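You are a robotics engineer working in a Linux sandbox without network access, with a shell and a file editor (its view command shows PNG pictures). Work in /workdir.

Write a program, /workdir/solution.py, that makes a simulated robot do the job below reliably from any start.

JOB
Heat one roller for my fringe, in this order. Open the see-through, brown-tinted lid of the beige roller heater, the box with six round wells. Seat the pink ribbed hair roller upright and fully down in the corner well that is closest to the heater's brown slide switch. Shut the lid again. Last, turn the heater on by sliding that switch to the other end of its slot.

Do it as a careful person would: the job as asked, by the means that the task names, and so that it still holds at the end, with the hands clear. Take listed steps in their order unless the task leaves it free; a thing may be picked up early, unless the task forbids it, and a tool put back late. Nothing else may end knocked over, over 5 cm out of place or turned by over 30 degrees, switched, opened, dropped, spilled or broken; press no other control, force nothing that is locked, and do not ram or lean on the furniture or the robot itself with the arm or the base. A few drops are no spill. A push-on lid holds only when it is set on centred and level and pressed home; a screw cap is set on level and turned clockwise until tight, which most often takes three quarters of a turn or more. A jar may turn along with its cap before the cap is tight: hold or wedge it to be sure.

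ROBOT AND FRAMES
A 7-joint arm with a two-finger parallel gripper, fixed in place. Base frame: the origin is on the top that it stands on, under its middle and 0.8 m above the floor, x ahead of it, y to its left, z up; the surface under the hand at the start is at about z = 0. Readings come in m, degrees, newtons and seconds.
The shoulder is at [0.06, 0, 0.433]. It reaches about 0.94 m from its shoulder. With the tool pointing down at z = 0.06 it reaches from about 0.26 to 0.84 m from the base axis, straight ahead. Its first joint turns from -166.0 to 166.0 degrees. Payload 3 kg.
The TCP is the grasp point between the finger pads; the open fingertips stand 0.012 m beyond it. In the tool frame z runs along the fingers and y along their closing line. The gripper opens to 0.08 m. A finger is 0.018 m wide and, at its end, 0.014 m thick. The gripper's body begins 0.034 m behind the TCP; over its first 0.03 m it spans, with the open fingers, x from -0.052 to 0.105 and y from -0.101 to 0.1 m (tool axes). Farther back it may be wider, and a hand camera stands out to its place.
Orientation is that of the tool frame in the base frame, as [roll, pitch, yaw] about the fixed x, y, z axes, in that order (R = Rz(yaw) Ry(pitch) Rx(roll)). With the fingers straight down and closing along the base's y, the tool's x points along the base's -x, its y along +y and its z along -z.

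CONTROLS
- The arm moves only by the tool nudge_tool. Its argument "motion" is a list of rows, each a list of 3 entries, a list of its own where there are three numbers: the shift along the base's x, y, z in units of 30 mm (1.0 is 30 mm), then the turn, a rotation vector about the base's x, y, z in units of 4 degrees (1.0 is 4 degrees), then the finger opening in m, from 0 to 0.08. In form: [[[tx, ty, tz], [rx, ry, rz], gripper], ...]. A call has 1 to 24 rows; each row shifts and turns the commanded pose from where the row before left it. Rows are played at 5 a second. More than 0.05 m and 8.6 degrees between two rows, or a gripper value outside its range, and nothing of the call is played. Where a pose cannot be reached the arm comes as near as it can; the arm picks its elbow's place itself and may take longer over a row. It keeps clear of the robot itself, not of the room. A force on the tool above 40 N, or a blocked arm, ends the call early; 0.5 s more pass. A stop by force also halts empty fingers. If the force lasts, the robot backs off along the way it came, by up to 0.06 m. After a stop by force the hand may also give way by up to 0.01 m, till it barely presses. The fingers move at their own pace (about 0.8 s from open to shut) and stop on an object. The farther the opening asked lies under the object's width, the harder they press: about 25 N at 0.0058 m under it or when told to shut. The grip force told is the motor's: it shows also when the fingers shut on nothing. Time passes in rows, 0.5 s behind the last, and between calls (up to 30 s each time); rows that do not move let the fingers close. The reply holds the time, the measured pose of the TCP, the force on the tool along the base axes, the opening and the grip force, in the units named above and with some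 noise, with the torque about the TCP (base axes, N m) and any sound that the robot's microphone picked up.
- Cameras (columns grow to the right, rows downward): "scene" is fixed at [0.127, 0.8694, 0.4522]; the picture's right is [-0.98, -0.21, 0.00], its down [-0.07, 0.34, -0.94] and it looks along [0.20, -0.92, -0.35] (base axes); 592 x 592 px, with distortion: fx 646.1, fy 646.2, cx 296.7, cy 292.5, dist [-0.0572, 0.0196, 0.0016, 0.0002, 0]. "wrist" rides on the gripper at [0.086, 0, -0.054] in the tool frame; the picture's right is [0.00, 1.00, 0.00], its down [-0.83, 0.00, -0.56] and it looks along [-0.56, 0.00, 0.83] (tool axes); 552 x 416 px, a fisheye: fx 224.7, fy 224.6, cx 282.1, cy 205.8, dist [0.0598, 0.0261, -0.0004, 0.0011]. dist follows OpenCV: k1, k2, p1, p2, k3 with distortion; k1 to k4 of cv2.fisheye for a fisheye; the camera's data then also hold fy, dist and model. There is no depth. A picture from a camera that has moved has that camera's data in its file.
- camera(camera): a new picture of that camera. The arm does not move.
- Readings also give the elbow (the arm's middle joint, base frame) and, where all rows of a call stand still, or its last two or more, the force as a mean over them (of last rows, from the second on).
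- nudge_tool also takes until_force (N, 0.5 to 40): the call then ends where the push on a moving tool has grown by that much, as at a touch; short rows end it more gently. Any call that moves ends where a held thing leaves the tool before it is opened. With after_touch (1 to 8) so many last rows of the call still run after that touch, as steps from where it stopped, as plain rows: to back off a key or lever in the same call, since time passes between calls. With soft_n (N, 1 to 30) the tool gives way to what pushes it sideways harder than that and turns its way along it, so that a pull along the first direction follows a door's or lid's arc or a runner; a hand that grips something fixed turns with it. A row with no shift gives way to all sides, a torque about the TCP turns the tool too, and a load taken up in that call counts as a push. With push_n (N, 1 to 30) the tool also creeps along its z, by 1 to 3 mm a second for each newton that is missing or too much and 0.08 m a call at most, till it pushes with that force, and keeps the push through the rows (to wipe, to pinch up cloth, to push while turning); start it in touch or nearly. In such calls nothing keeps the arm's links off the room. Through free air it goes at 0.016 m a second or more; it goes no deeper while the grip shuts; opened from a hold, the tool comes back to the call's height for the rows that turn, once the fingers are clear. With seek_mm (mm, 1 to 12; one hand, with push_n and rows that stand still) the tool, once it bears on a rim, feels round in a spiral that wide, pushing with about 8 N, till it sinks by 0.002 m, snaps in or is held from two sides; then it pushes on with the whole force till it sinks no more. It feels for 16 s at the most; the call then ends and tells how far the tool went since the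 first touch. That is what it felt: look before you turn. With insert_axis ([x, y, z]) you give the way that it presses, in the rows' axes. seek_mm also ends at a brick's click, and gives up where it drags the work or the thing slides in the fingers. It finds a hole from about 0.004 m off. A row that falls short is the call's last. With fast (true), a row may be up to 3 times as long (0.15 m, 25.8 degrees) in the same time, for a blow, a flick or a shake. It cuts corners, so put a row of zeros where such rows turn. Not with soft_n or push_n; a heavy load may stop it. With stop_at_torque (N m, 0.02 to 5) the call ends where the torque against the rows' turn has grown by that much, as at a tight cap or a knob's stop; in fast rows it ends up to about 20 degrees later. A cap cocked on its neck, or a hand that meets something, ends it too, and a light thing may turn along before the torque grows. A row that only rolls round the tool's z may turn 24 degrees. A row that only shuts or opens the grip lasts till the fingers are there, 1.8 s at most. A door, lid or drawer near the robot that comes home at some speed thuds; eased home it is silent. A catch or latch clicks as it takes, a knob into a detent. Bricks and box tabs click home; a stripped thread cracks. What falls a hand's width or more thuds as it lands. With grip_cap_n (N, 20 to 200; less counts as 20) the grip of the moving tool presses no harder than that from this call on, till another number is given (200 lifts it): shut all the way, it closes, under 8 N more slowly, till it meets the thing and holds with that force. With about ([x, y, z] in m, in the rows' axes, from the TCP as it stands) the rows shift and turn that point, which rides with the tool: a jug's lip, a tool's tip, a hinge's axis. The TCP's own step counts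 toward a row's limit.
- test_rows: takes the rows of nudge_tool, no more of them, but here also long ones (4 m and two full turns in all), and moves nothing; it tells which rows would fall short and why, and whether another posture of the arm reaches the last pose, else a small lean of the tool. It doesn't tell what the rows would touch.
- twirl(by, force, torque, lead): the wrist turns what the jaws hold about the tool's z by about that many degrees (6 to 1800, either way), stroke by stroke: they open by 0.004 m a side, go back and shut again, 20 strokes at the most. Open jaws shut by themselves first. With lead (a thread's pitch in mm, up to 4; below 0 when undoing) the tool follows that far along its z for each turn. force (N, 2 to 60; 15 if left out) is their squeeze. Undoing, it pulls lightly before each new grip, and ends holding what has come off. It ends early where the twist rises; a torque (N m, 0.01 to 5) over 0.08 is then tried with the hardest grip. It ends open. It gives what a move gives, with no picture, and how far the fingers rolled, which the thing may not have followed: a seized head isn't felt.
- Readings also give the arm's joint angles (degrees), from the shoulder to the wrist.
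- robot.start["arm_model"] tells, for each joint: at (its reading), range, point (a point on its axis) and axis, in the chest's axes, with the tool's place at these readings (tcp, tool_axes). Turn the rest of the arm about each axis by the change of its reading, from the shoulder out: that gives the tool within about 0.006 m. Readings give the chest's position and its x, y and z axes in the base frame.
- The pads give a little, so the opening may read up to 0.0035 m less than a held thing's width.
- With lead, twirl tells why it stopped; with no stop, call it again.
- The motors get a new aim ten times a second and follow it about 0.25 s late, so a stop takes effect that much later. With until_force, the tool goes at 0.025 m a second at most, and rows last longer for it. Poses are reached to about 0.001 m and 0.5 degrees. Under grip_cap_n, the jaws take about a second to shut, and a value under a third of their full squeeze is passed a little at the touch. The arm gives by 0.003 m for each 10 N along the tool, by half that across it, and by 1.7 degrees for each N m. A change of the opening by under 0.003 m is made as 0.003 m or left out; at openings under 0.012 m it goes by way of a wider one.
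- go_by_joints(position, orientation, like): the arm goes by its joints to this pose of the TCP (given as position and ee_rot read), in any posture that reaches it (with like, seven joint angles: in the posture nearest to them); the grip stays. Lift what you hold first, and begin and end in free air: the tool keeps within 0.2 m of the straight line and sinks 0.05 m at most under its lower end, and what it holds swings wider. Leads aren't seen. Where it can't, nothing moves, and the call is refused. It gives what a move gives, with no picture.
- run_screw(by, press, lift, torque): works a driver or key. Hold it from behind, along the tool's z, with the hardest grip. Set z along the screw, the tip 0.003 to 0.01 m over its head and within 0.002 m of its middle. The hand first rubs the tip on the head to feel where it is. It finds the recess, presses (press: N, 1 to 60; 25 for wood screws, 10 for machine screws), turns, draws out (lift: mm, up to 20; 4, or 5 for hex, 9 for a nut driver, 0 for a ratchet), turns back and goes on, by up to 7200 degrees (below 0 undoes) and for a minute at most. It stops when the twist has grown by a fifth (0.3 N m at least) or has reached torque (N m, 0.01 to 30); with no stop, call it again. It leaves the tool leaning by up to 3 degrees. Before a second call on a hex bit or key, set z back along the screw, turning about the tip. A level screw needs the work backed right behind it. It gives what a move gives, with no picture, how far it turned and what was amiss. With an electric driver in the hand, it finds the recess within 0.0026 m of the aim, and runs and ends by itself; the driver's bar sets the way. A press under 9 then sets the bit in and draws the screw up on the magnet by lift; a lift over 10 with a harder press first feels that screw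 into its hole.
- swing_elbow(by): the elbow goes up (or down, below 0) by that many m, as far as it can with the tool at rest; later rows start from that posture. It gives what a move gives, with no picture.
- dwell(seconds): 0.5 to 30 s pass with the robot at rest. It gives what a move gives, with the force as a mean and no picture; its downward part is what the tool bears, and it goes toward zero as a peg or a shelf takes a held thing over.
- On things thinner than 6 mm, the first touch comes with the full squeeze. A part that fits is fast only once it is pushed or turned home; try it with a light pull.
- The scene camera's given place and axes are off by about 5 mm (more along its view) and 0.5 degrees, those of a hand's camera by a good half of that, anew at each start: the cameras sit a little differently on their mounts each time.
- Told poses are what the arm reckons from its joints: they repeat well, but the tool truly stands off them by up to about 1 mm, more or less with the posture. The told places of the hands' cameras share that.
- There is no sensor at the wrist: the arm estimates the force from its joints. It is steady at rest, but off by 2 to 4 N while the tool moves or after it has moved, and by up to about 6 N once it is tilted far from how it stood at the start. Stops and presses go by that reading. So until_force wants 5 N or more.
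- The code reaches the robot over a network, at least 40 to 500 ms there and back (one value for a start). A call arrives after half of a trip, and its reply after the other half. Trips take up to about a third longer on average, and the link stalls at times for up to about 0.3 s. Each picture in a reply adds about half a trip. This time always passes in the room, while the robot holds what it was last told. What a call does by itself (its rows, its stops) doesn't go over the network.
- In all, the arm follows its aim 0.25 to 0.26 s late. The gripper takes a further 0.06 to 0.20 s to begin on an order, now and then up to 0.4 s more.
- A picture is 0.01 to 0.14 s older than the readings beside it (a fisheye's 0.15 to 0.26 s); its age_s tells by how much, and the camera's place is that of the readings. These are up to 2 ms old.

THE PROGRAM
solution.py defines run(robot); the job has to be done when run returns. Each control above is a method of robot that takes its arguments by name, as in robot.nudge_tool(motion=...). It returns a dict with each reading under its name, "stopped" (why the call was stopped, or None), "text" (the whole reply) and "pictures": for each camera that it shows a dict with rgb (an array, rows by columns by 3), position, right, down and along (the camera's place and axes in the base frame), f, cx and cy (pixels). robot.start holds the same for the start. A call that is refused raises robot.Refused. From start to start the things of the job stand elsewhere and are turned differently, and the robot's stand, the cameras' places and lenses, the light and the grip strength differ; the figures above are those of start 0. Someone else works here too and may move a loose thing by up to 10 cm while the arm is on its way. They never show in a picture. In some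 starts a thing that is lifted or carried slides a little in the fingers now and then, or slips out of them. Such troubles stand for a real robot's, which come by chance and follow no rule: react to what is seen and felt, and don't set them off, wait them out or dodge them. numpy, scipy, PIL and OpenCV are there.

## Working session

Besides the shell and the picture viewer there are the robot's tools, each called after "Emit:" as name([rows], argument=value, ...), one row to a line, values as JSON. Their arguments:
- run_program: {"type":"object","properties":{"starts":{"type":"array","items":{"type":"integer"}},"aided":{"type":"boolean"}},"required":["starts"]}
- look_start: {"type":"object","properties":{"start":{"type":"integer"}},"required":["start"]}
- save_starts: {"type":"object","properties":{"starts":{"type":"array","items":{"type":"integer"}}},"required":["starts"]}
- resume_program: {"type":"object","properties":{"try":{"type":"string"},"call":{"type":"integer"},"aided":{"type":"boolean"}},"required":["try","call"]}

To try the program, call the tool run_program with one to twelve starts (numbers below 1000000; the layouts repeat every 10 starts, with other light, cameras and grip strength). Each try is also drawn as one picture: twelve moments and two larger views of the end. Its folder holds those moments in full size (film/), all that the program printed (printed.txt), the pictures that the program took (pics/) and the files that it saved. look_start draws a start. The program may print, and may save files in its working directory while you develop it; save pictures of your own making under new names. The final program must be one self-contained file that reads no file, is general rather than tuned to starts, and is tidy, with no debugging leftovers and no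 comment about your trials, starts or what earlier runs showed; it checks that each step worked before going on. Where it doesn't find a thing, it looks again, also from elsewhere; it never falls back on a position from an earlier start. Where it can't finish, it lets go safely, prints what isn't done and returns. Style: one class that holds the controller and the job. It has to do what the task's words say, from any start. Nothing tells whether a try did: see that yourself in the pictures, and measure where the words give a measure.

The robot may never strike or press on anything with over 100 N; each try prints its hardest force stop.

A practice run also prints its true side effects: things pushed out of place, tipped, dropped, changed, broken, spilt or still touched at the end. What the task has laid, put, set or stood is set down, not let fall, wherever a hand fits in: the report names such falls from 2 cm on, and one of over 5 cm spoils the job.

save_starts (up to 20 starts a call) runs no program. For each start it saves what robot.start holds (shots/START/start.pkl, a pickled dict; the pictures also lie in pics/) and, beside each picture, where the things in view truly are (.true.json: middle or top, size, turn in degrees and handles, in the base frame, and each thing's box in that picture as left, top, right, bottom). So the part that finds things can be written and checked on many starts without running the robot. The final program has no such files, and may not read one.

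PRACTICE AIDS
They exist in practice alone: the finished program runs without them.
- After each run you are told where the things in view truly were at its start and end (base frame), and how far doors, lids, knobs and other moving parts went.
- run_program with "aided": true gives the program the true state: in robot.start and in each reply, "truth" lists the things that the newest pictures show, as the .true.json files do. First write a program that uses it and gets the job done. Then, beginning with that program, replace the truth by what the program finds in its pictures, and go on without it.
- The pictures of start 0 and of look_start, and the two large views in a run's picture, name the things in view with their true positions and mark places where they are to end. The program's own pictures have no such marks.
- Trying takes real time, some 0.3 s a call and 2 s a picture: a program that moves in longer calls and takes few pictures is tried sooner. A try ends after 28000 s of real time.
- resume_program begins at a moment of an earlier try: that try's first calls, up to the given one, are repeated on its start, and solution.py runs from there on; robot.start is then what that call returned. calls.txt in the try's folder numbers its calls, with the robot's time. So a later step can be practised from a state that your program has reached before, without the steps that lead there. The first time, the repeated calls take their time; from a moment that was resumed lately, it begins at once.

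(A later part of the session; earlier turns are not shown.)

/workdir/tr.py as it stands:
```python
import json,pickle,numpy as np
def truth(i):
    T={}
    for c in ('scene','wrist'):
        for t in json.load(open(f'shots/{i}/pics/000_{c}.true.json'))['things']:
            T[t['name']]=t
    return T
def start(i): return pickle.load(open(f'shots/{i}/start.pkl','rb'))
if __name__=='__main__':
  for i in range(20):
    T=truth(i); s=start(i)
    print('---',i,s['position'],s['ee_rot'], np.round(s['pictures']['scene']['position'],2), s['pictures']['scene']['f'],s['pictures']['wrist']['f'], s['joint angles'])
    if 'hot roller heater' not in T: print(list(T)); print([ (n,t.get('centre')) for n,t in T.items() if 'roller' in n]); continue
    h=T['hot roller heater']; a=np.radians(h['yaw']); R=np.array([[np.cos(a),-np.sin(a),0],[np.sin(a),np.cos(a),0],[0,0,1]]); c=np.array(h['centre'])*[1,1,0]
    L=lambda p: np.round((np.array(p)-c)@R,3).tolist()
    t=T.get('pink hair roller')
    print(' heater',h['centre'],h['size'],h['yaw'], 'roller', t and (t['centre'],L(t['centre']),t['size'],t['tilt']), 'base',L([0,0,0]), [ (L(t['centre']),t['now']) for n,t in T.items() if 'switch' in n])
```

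View /workdir/v/wrist_b.png

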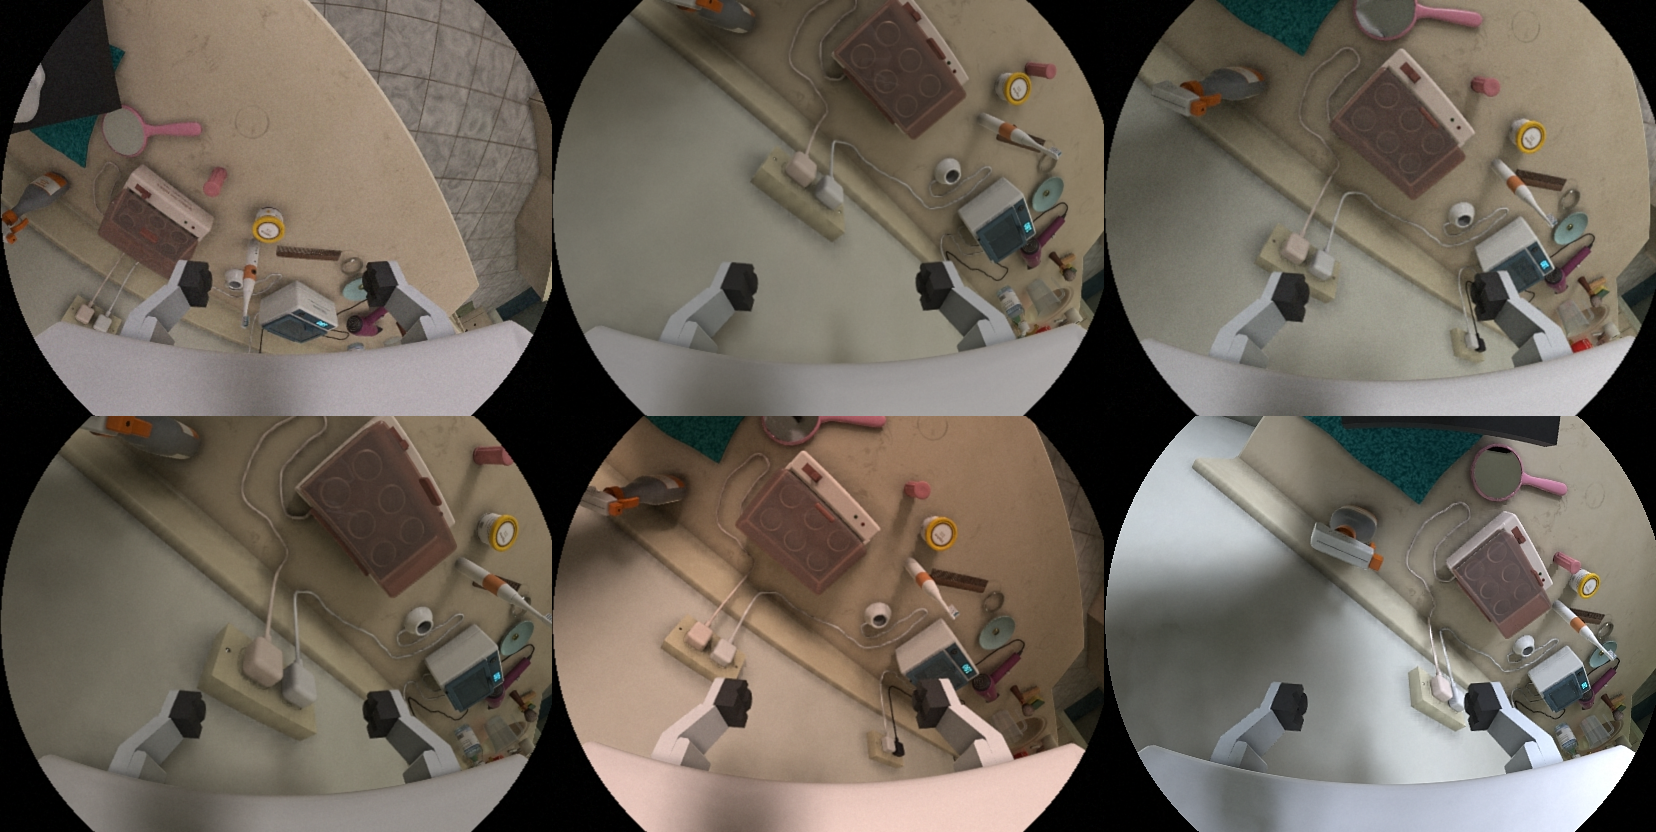

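```bash
cd /workdir; python3 -c "
from tr import *
import cv2
tiles=[]
for i in (1,3,6,8,10,11):
    s=start(i); im=s['pictures']['scene']['rgb']
    T={t['name']:t for t in json.load(open(f'shots/{i}/pics/000_scene.true.json'))['things']}
    b=T['roller heater lid']['box']; cx=(b[0]+b[2])//2+10; cy=(b[1]+b[3])//2+15
    x0=np.clip(cx-130,0,592-260); y0=np.clip(cy-110,0,592-220)
    c=im[y0:y0+220,x0:x0+260].astype(float); c=255*(c/np.percentile(c,99.5)).clip(0,1)**0.8
    tiles.append(cv2.resize(c.astype(np.uint8),None,fx=2.5,fy=2.5,interpolation=cv2.INTER_CUBIC))
cv2.imwrite('v/z.png',np.vstack([np.hstack(tiles[:3]),np.hstack(tiles[3:])])[:,:,::-1])
from scipy.spatial.transform import Rotation as Ro
for i in range(20):
    s=start(i); w=s['pictures']['wrist']; R=Ro.from_euler('xyz',s['ee_rot'],degrees=True).as_matrix()
    print(i,np.round((w['position']-s['position'])@R,4),np.round(w['along']@R,3),np.round(w['right']@R,3),w['f'],w['cx'],w['cy'],w['dist'])
"
```

```text
0 [ 0.0868 -0.0001 -0.0534] [-0.563  0.002  0.826] [ 0.     1.    -0.002] 224.7 282.1 205.8 [ 0.0598  0.0261 -0.0004  0.0011]
1 [ 0.0859  0.0002 -0.0539] [-0.564 -0.     0.826] [-0.  1.  0.] 224.7 282.1 205.8 [ 0.0598  0.0261 -0.0004  0.0011]
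2 [ 0.0859  0.0002 -0.0533] [-0.564  0.001  0.826] [ 0.001  1.    -0.   ] 224.7 282.1 205.8 [ 0.0598  0.0261 -0.0004  0.0011]
3 [ 0.0863 -0.0002 -0.0533] [-0.562 -0.     0.827] [-0.001  1.    -0.   ] 224.7 282.1 205.8 [ 0.0598  0.0261 -0.0004  0.0011]
4 [ 0.0859 -0.0004 -0.0533] [-0.562 -0.     0.827] [-0.  1.  0.] 224.7 282.1 205.8 [ 0.0598  0.0261 -0.0004  0.0011]
5 [ 0.0866 -0.0001 -0.0537] [-0.562  0.001  0.827] [ 0.001  1.    -0.001] 224.7 282.1 205.8 [ 0.0598  0.0261 -0.0004  0.0011]
6 [ 0.0863 -0.0004 -0.0536] [-0.564 -0.002  0.826] [0.    1.    0.002] 224.7 282.1 205.8 [ 0.0598  0.0261 -0.0004  0.0011]
7 [ 0.0862 -0.0003 -0.0536] [-0.562  0.001  0.827] [-0.     1.    -0.001] 224.7 282.1 205.8 [ 0.0598  0.0261 -0.0004  0.0011]
8 [ 0.086  -0.0001 -0.0538] [-0.56   0.001  0.828] [-0.001  1.    -0.001] 224.7 282.1 205.8 [ 0.0598  0.0261 -0.0004  0.0011]
9 [ 0.0865  0.0003 -0.0537] [-0.562 -0.001  0.827] [-0.001  1.     0.   ] 224.7 282.1 205.8 [ 0.0598  0.0261 -0.0004  0.0011]
10 [ 0.0858  0.     -0.054 ] [-0.562 -0.002  0.827] [-0.002  1.     0.002] 224.7 282.1 205.8 [ 0.0598  0.0261 -0.0004  0.0011]
11 [ 0.0865  0.0001 -0.0536] [-0.563 -0.001  0.826] [-0.     1.     0.001] 224.7 282.1 205.8 [ 0.0598  0.0261 -0.0004  0.0011]
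12 [ 0.0861  0.0001 -0.0536] [-0.564  0.003  0.826] [ 0.002  1.    -0.002] 224.7 282.1 205.8 [ 0.0598  0.0261 -0.0004  0.0011]
13 [ 0.0861  0.0002 -0.0538] [-0.563 -0.002  0.827] [-0.002  1.     0.001] 224.7 282.1 205.8 [ 0.0598  0.0261 -0.0004  0.0011]
14 [ 0.0864 -0.0004 -0.0535] [-0.563  0.001  0.826] [ 0.002  1.    -0.   ] 224.7 282.1 205.8 [ 0.0598  0.0261 -0.0004  0.0011]
15 [ 0.0861 -0.0004 -0.0536] [-0.56   0.001  0.828] [-0.     1.    -0.001] 224.7 282.1 205.8 [ 0.0598  0.0261 -0.0004  0.0011]
16 [ 0.0857 -0.     -0.0537] [-0.562  0.     0.827] [0.002 1.    0.001] 224.7 282.1 205.8 [ 0.0598  0.0261 -0.0004  0.0011]
17 [ 0.0858 -0.0002 -0.0536] [-0.562  0.     0.827] [-0.     1.    -0.001] 224.7 282.1 205.8 [ 0.0598  0.0261 -0.0004  0.0011]
18 [ 0.0864 -0.0001 -0.0537] [-0.562 -0.     0.827] [-0.001  1.    -0.   ] 224.7 282.1 205.8 [ 0.0598  0.0261 -0.0004  0.0011]
19 [ 0.0861 -0.0002 -0.0536] [-0.561  0.001  0.828] [ 0.001  1.    -0.001] 224.7 282.1 205.8 [ 0.0598  0.0261 -0.0004  0.0011]
```

View /workdir/v/z.png

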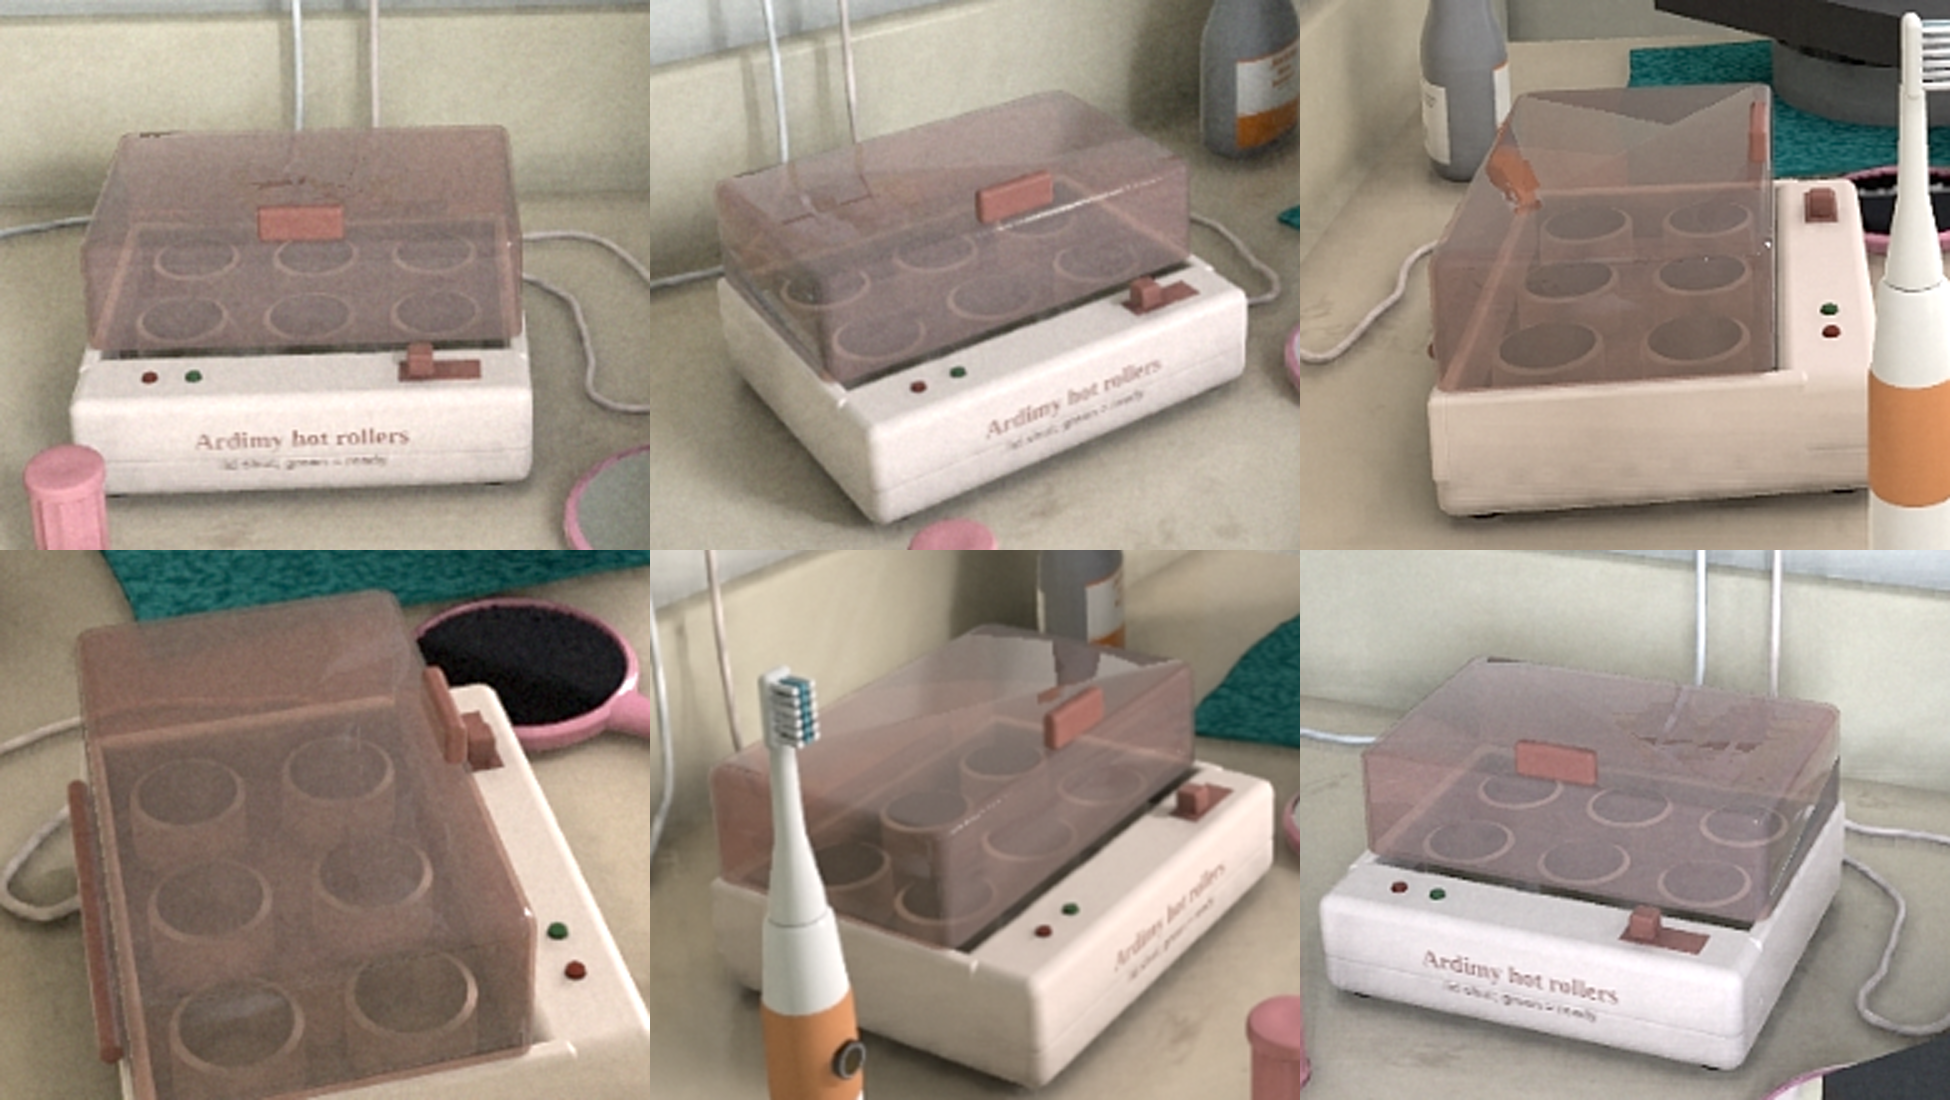

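```bash
cd /workdir; cat > base_dev.py <<'E'
import numpy as np, pickle, time
from scipy.spatial.transform import Rotation as Rot
np.set_printoptions(precision=4,suppress=True,linewidth=200)
class B:
    def __init__(s,robot,H=None):
        s.r=robot; s.st=robot.start; s.grip=0.08; s.shots=[]
        T={t['name']:t for t in robot.start.get('truth',[])} if isinstance(robot.start.get('truth'),list) else {t['name']:t for t in robot.start.get('truth',{}).get('things',[])}
        s.T=T
        if H is None:
            l=T['roller heater lid']; ax=np.array(l['axis']); yaw=np.arctan2(-ax[1],-ax[0])
            s.RH=Rot.from_euler('z',yaw).as_matrix(); s.cH=np.array(l['pivot'])-s.RH@[0,0.091,0.058]
        else:
            s.RH=Rot.from_euler('z',H[2],degrees=True).as_matrix(); s.cH=np.array([H[0],H[1],0])
    def W(s,p): return s.cH+s.RH@np.array(p,float)
    def L(s,p): return s.RH.T@(np.array(p,float)-s.cH)
    def Rt(s,tilt=0,yaw=0):
        R0=np.array([[0,-1,0],[-1,0,0],[0,0,-1.]]).T
        return s.RH@Rot.from_euler('z',yaw,degrees=True).as_matrix()@Rot.from_euler('x',tilt,degrees=True).as_matrix()@R0
    @property
    def p(s): return np.array(s.st['position'])
    @property
    def R(s): return Rot.from_euler('xyz',s.st['ee_rot'],degrees=True).as_matrix()
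    def rows(s,poses,step=0.03,turn=6,grip=None):
        if grip is not None: s.grip=grip
        p,R=s.p,s.R; rows=[]
        for q,Q in poses:
            d=np.array(q)-p; w=Rot.from_matrix(Q@R.T).as_rotvec(degrees=True)
            n=max(1,int(np.ceil(max(np.linalg.norm(d)/step,np.linalg.norm(w)/turn))))
            rows+=[[list(d/n/0.03),list(w/n/4),s.grip]]*n
            p,R=np.array(q),Q
        return rows
    def go(s,poses,step=0.03,turn=6,grip=None,tag='',**kw):
        rows=s.rows(poses,step,turn,grip)
        for i in range(0,len(rows),24):
            s.st=s.r.nudge_tool(motion=rows[i:i+24],**kw)
            if s.st['stopped']: break
        s.rep(tag,poses[-1])
        return s.st
    def rep(s,tag,goal=None):
        e='' if goal is None else f"err {1000*s.RH.T@(s.p-goal[0])} {Rot.from_matrix(s.R@goal[1].T).magnitude()*57.3:.2f}"
        tr=s.st.get('truth') or []
        if isinstance(tr,dict): tr=tr.get('things',[])
        x=[(t['name'][-6:],t['now']) for t in tr if t['name'] in('roller heater lid','roller heater switch')]
        print(tag,'t',s.st['clock'],'pH',s.L(s.p),e,'F',np.round(s.RH.T@s.st['force'],1),'M',np.round(s.RH.T@s.st['ft_torque'],2),'w',s.st['gripper_width'],s.st['gripper_force'],'stop',s.st['stopped'],x,s.st.get('sound',''),s.st['joint angles'])
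    def jaw(s,w,**kw):
        s.grip=w; s.st=s.r.nudge_tool(motion=[[[0,0,0],[0,0,0],w]]*2,**kw); s.rep('jaw')
    def snap(s,name,cam='wrist'):
        o=s.r.camera(camera=cam)
        s.shots.append(dict(name=name,pic=dict(o['pictures'][cam]),p=s.p,R=s.R,w=s.st['gripper_width'],truth=o.get('truth'),o={k:v for k,v in o.items() if k!='pictures'}))
        pickle.dump(s.shots,open('shots.pkl','wb'))
        return o
E
cat > mk.sh <<'E'
#!/bin/bash
cat base_dev.py $1 > solution.py
E
chmod +x mk.sh
cat > e1.py <<'E'
def run(robot):
    b=B(robot)
    print(type(robot.start.get('truth')), b.cH)
    t=time.time()
    b.go([(b.W([0,-0.05,0.30]),b.Rt())],tag='a'); print(time.time()-t, b.st.keys(), b.st['text'], list(b.st['pictures']))
    b.snap('a')
    b.go([(b.W([0,-0.02,0.18]),b.Rt())],tag='b'); b.snap('b')
    b.go([(b.W([0,0.04,0.18]),b.Rt(-10))],tag='c'); b.snap('c')
    b.go([(b.W([0,-0.07,0.15]),b.Rt(20))],tag='d'); b.snap('d')
    b.go([(b.W([0.05,-0.08,0.12]),b.Rt(35))],tag='e'); b.snap('e')
    b.go([(b.W([0.05,-0.08,0.2]),b.Rt(0)),(b.W([0.04,-0.03,0.17]),b.Rt(0,90))],tag='f'); b.snap('f')
    b.go([(b.W([0.10,-0.04,0.16]),b.Rt(30,90))],tag='g'); b.snap('g')
    b.go([(b.W([0.05,-0.1,0.22]),b.Rt(0,45))],tag='h'); b.snap('h')
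    r=np.array(b.T['pink hair roller']['centre'])
    b.go([(r+[0,0,0.17],b.Rt(0,0))],tag='i'); b.snap('i')
    b.go([(r+[0,0,0.07],b.Rt(0,0))],tag='j'); b.snap('j'); b.snap('j','scene')
    b.jaw(0.03); b.snap('k'); b.jaw(0.0); b.snap('l')
E
./mk.sh e1.py
```

```text
(no output)
```

Emit:
run_program(starts=[1], aided=true)

```text
start 1: the program ran to its end; ended at 30 s after 25 calls; force stops 0; side effects: none; picture: runs/002_start1/film.png
truly, at the start (base frame, m): roller heater lid middle [0.425, 0.183, 0.097], turned to -0.0 degrees (shut 0.0, open 100.0); pink hair roller middle [0.373, 0.367, 0.035], turned 137.0 degrees; front right roller well top [0.36, 0.161, 0.03], turned -135.0 degrees; roller heater switch middle [0.326, 0.206, 0.062], slid to 0.0 (shut 0.0, open 0.018); hot roller heater plug middle [0.546, 0.02, 0.24], turned -135.0 degrees; toothbrush charger plug middle [0.58, 0.054, 0.24], turned -135.0 degrees; small spray bottle trigger middle [0.328, -0.089, 0.18], turned to -0.0 degrees (shut 0.0, open 20.0); hot roller heater cord middle [0.421, 0.039, 0.031]; hot roller heater middle [0.412, 0.196, 0.028], turned -135.0 degrees; toothbrush head middle [0.508, 0.418, 0.193], turned -135.0 degrees; small spray bottle middle [0.315, -0.117, 0.112], turned -115.0 degrees; toothbrush button middle [0.498, 0.428, 0.104], slid to -0.0 (shut 0.0, open 0.002); toothbrush charger cord middle [0.665, 0.269, 0.025]; electric toothbrush middle [0.509, 0.417, 0.084], turned -135.0 degrees; hand mirror middle [0.206, 0.218, 0.006], turned -93.0 degrees; toothbrush charger middle [0.65, 0.354, 0.017], turned -135.0 degrees
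truly, at the end (base frame, m): roller heater lid middle [0.425, 0.183, 0.097], turned to -0.0 degrees (shut 0.0, open 100.0); pink hair roller middle [0.373, 0.367, 0.035], turned 137.0 degrees; front right roller well top [0.36, 0.161, 0.03], turned -135.0 degrees; roller heater switch middle [0.326, 0.206, 0.062], slid to 0.0 (shut 0.0, open 0.018); toothbrush head middle [0.508, 0.418, 0.193], turned -135.0 degrees; toothbrush button middle [0.498, 0.428, 0.104], slid to -0.0 (shut 0.0, open 0.002); lid middle [0.424, 0.46, 0.048], turned -125.0 degrees; electric toothbrush middle [0.509, 0.417, 0.084], turned -135.0 degrees; body butter jar middle [0.424, 0.46, 0.025], turned -125.0 degrees; hot roller heater middle [0.412, 0.196, 0.028], turned -135.0 degrees; hand mirror middle [0.206, 0.218, 0.006], turned -93.0 degrees; toothbrush charger middle [0.65, 0.354, 0.017], turned -135.0 degrees; comb middle [0.548, 0.562, 0.002], turned -97.0 degrees; toothbrush charger cord middle [0.665, 0.269, 0.025]; toothbrush charger plug middle [0.58, 0.054, 0.24], turned -135.0 degrees; hot roller heater cord middle [0.421, 0.039, 0.031]
truly, parts that move: roller heater lid turns from 0 (shut) to 100 (open) degrees: -0 at the start, -0 to -0 on the way, -0 at the end; roller heater switch slides from 0 (shut) to 18 (open) mm: 0 at the start, 0 to 0 on the way, 0 at the end; small spray bottle trigger turns from 0 (shut) to 20 (open) degrees: -0 at the start, -0 to -0 on the way, -0 at the end; toothbrush button slides from 0 (shut) to 2 (open) mm: -0 at the start, -0 to -0 on the way, -0 at the end
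w a turn about the tool's z of: [80.0, -300.0]
chest position: [-0.0, -0.0001, 0.4332]
chest axes: [[1.0, 0.0, 0.0], [0.0, 1.0, 0.0], [0.0, 0.0, 1.0]] []
b t 4.4 pH [ 0.0004 -0.0197  0.1793] err [ 0.3536  0.3378 -0.7   ] 0.17 F [ 0.5 -0.9  1.7] M [ 0.12  0.13 -0.01] w 0.08 0.0 stop None [('er lid', -0.0), ('switch', 0.0)]  [11.9, 8.7, 17.9, 156.0, -9.3, 16.0, 83.5]
c t 5.9 pH [-0.0006  0.0397  0.1804] err [-0.5657 -0.336   0.4   ] 0.35 F [-0.6 -0.8  1.3] M [ 0.11 -0.14  0.01] w 0.08 0.2 stop None [('er lid', -0.0), ('switch', 0.0)]  [-3.1, 11.6, 24.5, 150.3, 11.7, 23.3, 55.4]
d t 8.4 pH [-0.0001 -0.0694  0.1498] err [-0.1414  0.6282 -0.2   ] 0.34 F [1.6 0.4 0.5] M [-0.01  0.26 -0.01] w 0.08 0.1 stop None [('er lid', -0.0), ('switch', 0.0)]  [91.2, 20.3, -46.1, 154.9, -27.2, 12.9, 118.7]
e t 10.1 pH [ 0.0499 -0.0799  0.1205] err [-0.149   0.0923  0.5   ] 0.14 F [-0.4  2.   1.8] M [-0.3  -0.04  0.06] w 0.08 0.0 stop None [('er lid', -0.0), ('switch', 0.0)]  [119.6, 38.6, -54.8, 160.1, -7.1, 10.1, 119.6]
f t 15.4 pH [ 0.0411 -0.0306  0.17  ] err [ 1.0829 -0.5517  0.    ] 0.42 F [ 1.3 -1.9  1.8] M [ 0.22  0.19 -0.02] w 0.08 0.0 stop None [('er lid', -0.0), ('switch', 0.0)]  [130.0, -24.9, -112.3, 157.8, -63.7, 25.8, 31.5]
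g t 17.6 pH [ 0.0936 -0.039   0.1612] err [-6.3791  1.0338  1.2   ] 3.01 F [-1.3 -0.6  1. ] M [-0.11 -0.19 -0.05] w 0.08 0.1 stop None [('er lid', -0.0), ('switch', 0.0)]  [111.9, -36.6, -113.4, 163.8, -146.4, 20.0, 90.4]
h t 20.2 pH [ 0.0717 -0.0698  0.19  ] err [ 21.7006  30.2039 -30.    ] 25.92 F [ 1.1  0.1 -1.1] M [ 0.08  0.25 -0.07] w 0.08 0.1 stop None [('er lid', -0.0), ('switch', 0.0)]  [136.7, -6.6, -118.1, 164.1, -98.0, 2.1, 93.4]
i t 24.0 pH [-0.0757 -0.1391  0.2058] err [17.6777  8.9095  0.8   ] 6.55 F [ 1.9 -0.5 -0.1] M [ 0.3   0.35 -0.08] w 0.08 0.1 stop None [('er lid', -0.0), ('switch', 0.0)]  [163.2, -24.5, -119.7, 142.1, -44.7, 32.2, 119.2]
j t 25.2 pH [-0.0754 -0.139   0.2043] err [17.9605  9.051  99.3   ] 6.78 F [ 1.7 -0.8  0.7] M [0.26 0.3  0.11] w 0.08 0.0 stop None [('er lid', -0.0), ('switch', 0.0)]  [163.5, -24.6, -120.1, 142.1, -45.1, 31.9, 119.3]
jaw t 27.6 pH [-0.0754 -0.139   0.2042]  F [ 1.6 -0.9  0.6] M [0.27 0.3  0.11] w 0.0295 0.1 stop None [('er lid', -0.0), ('switch', 0.0)]  [163.5, -24.6, -120.1, 142.1, -45.1, 31.9, 119.3]
jaw t 29.5 pH [-0.0754 -0.139   0.2042]  F [ 1.6 -1.   0.6] M [0.27 0.28 0.11] w 0.0 34.9 stop None [('er lid', -0.0), ('switch', 0.0)]  [163.5, -24.7, -120.1, 142.1, -45.1, 31.9, 119.3]
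```

```bash
cd /workdir; ls runs/002_start1 runs/002_start1/pics; head -c 2500 runs/002_start1/printed.txt; cat runs/002_start1/calls.txt | head -8 | cut -c1-300
```

```text
runs/002_start1:
calls.txt
film
film.png
pics
printed.txt
shots.pkl
solution.py

runs/002_start1/pics:
000_scene.json
000_scene.png
000_wrist.json
000_wrist.png
002_wrist.json
002_wrist.png
004_wrist.json
004_wrist.png
007_wrist.json
007_wrist.png
009_wrist.json
009_wrist.png
011_wrist.json
011_wrist.png
014_wrist.json
014_wrist.png
016_wrist.json
016_wrist.png
018_wrist.json
018_wrist.png
021_wrist.json
021_wrist.png
023_wrist.json
023_wrist.png
025_scene.json
025_scene.png
027_wrist.json
027_wrist.png
029_wrist.json
029_wrist.png
<class 'list'> [0.4117 0.1963 0.    ]
a t 2.2 pH [ 0.0004 -0.0509  0.2999] err [ 0.3536 -0.9163 -0.1   ] 0.10 F [-0.1  1.   0.6] M [-0.05  0.15  0.08] w 0.08 0.1 stop None [('er lid', -0.0), ('switch', 0.0)]  [16.2, -15.1, 21.3, 156.2, 8.7, 38.3, 75.1]
1.642604112625122 dict_keys(['stopped', 'text', 'clock', 'position', 'ee_rot', 'force', 'ft_torque', 'gripper_width', 'gripper_force', 'joint angles', 'elbow', "joints allow a turn about the tool's z of", 'chest position', 'chest axes', 'truth', 'pictures']) clock: 2.2
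position: [0.3754, 0.2321, 0.2999]
ee_rot: [-180.0, 0.0, 134.9]
force: [0.8, -0.6, 0.6]
ft_torque: [0.14, -0.07, 0.08]
gripper_width: 0.08
gripper_force: 0.1
joint angles: [16.2, -15.1, 21.3, 156.2, 8.7, 38.3, 75.1]
elbow: [0.0442, 0.0271, 0.758]
joints allow a turn about the tool's z of: [80.0, -300.0]
chest position: [-0.0, -0.0001, 0.4332]
chest axes: [[1.0, 0.0, 0.0], [0.0, 1.0, 0.0], [0.0, 0.0, 1.0]] []
b t 4.4 pH [ 0.0004 -0.0197  0.1793] err [ 0.3536  0.3378 -0.7   ] 0.17 F [ 0.5 -0.9  1.7] M [ 0.12  0.13 -0.01] w 0.08 0.0 stop None [('er lid', -0.0), ('switch', 0.0)]  [11.9, 8.7, 17.9, 156.0, -9.3, 16.0, 83.5]
c t 5.9 pH [-0.0006  0.0397  0.1804] err [-0.5657 -0.336   0.4   ] 0.35 F [-0.6 -0.8  1.3] M [ 0.11 -0.14  0.01] w 0.08 0.2 stop None [('er lid', -0.0), ('switch', 0.0)]  [-3.1, 11.6, 24.5, 150.3, 11.7, 23.3, 55.4]
d t 8.4 pH [-0.0001 -0.0694  0.1498] err [-0.1414  0.6282 -0.2   ] 0.34 F [1.6 0.4 0.5] M [-0.01  0.26 -0.01] w 0.08 0.1 stop None [('er lid', -0.0), ('switch', 0.0)]  [91.2, 20.3, -46.1, 154.9, -27.2, 12.9, 118.7]
e t 10.1 pH [ 0.0499 -0.0799  0.1205] err [-0.149   0.0923  0.5   ] 0.14 F [-0.4  2.   1.8] M [-0.3  -0.04  0.06] w 0.08 0.0 stop None [('er lid', -0.0), ('switch', 0.0)]  [119.6, 38.6, -54.8, 160.1, -7.1, 10.1, 119.6]
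f t 15.4 pH [ 0.0411 -0.0306  0.17  ] err [ 1.0829 -0.5517  0.    ] 0.42 F [ 1.3 -1.9  1.8] M [ 0.22  0.19 -0.02] w 0.08 0.0 stop None [('er lid', -0.0), ('switch', 0.0)]  [130.0, -24.9, -112.3, 157.8, -63.7, 25.8, 31.5]
g t 17.6 pH [ 0.0936 -0.039   0.1612] err [-6.3791  1.0338  1.2   ] 3.01 F [-1.3 -0.6  1. ] M [-0.11 -0.19 -0.05] w 0.08 0.1 stop None [('er lid', -0.0), ('switch', 0.0)]  [111.9, -36.6, -113.4, 163.8, -146.4, 20.0, 90.4]
h t 20.2 pH [ 0.0717 -0.0698  0.19  ] err [ 21.7006  30.2039 -30.    ] 25.92 F [ 1.1  0.1 -1.1] M [ 0.08  0.25 -0.07] w 0.08 0.1 stop None [('er lid', -0.0), ('switch', 0.0)]  [136.7, -6.6, -118.1, 164.1, -98.0, 2.1, 93.4]
i t 24.0 pH [-0.0757 -0.1391  0.20581 2.2 s nudge_tool
2 2.5 s camera
3 4.4 s nudge_tool
4 4.7 s camera
5 5.9 s nudge_tool
6 6.1 s camera
7 8.4 s nudge_tool
8 8.7 s camera
```

View /workdir/runs/002_start1/film.png

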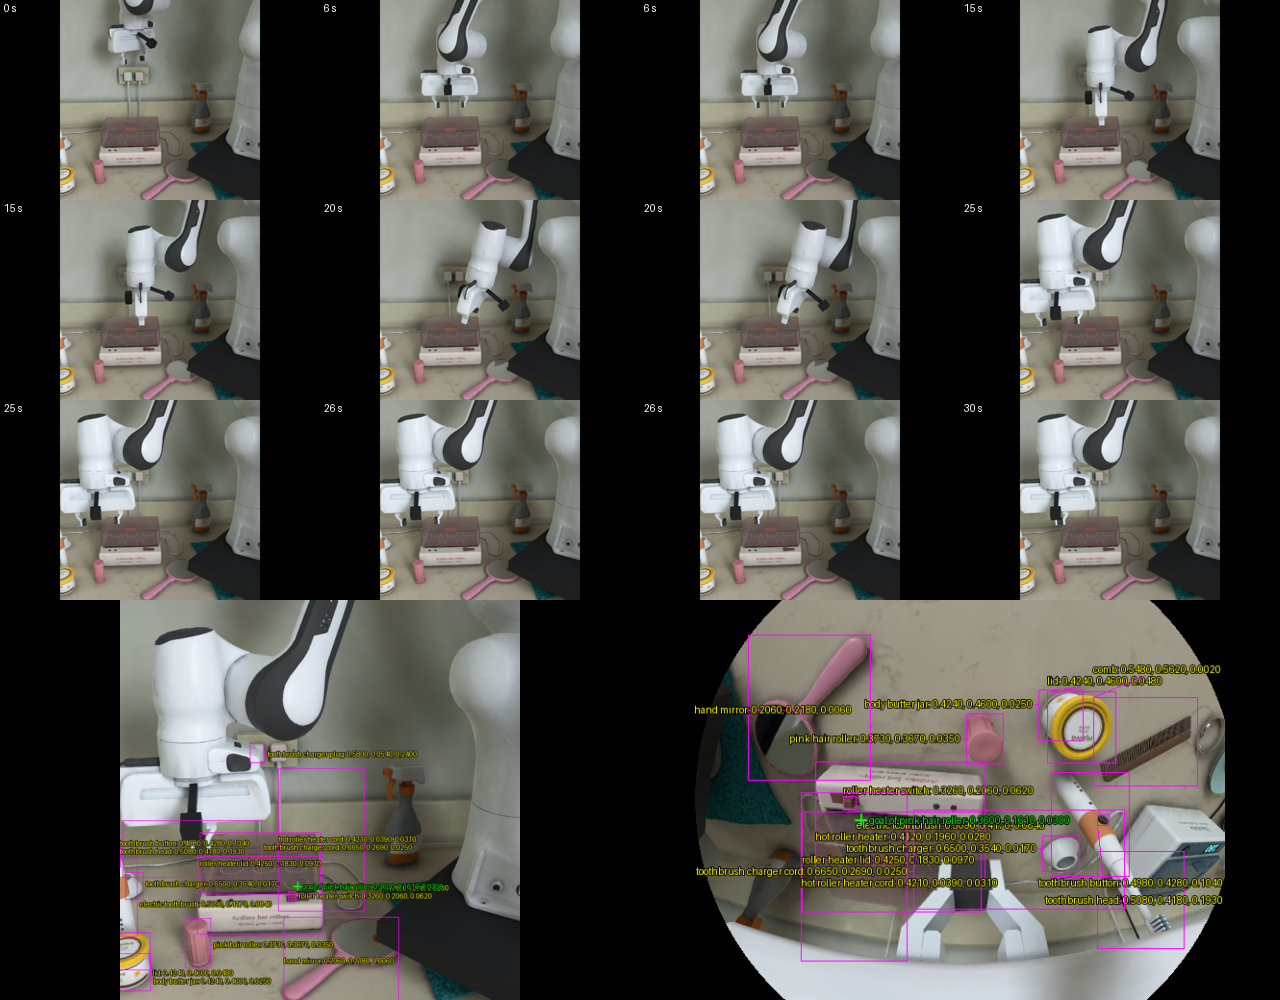

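```bash
cd /workdir; cat > mont.py <<'E'
import pickle,sys,cv2,numpy as np
def mont(ims,path,cols=3,scale=1.0,gam=True):
    out=[]
    for im in ims:
        c=im.astype(float)
        if gam: c=255*(c/np.percentile(c,99.5)).clip(0,1)**0.85
        out.append(cv2.resize(c.astype(np.uint8),None,fx=scale,fy=scale,interpolation=cv2.INTER_CUBIC))
    h=max(o.shape[0] for o in out); w=max(o.shape[1] for o in out)
    out=[np.pad(o,((0,h-o.shape[0]),(0,w-o.shape[1]),(0,0))) for o in out]
    while len(out)%cols: out.append(np.zeros_like(out[0]))
    cv2.imwrite(path,np.vstack([np.hstack(out[i:i+cols]) for i in range(0,len(out),cols)])[:,:,::-1])
if __name__=='__main__':
    S=pickle.load(open(sys.argv[1]+'/shots.pkl','rb'))
    idx=[int(a) for a in sys.argv[2].split(',')]
    mont([S[i]['pic']['rgb'] for i in idx],'v/m.png',int(sys.argv[3]),float(sys.argv[4]))
E
python3 mont.py runs/002_start1 0,1,2,3,4,5 3 1.15
```

```text
(no output)
```

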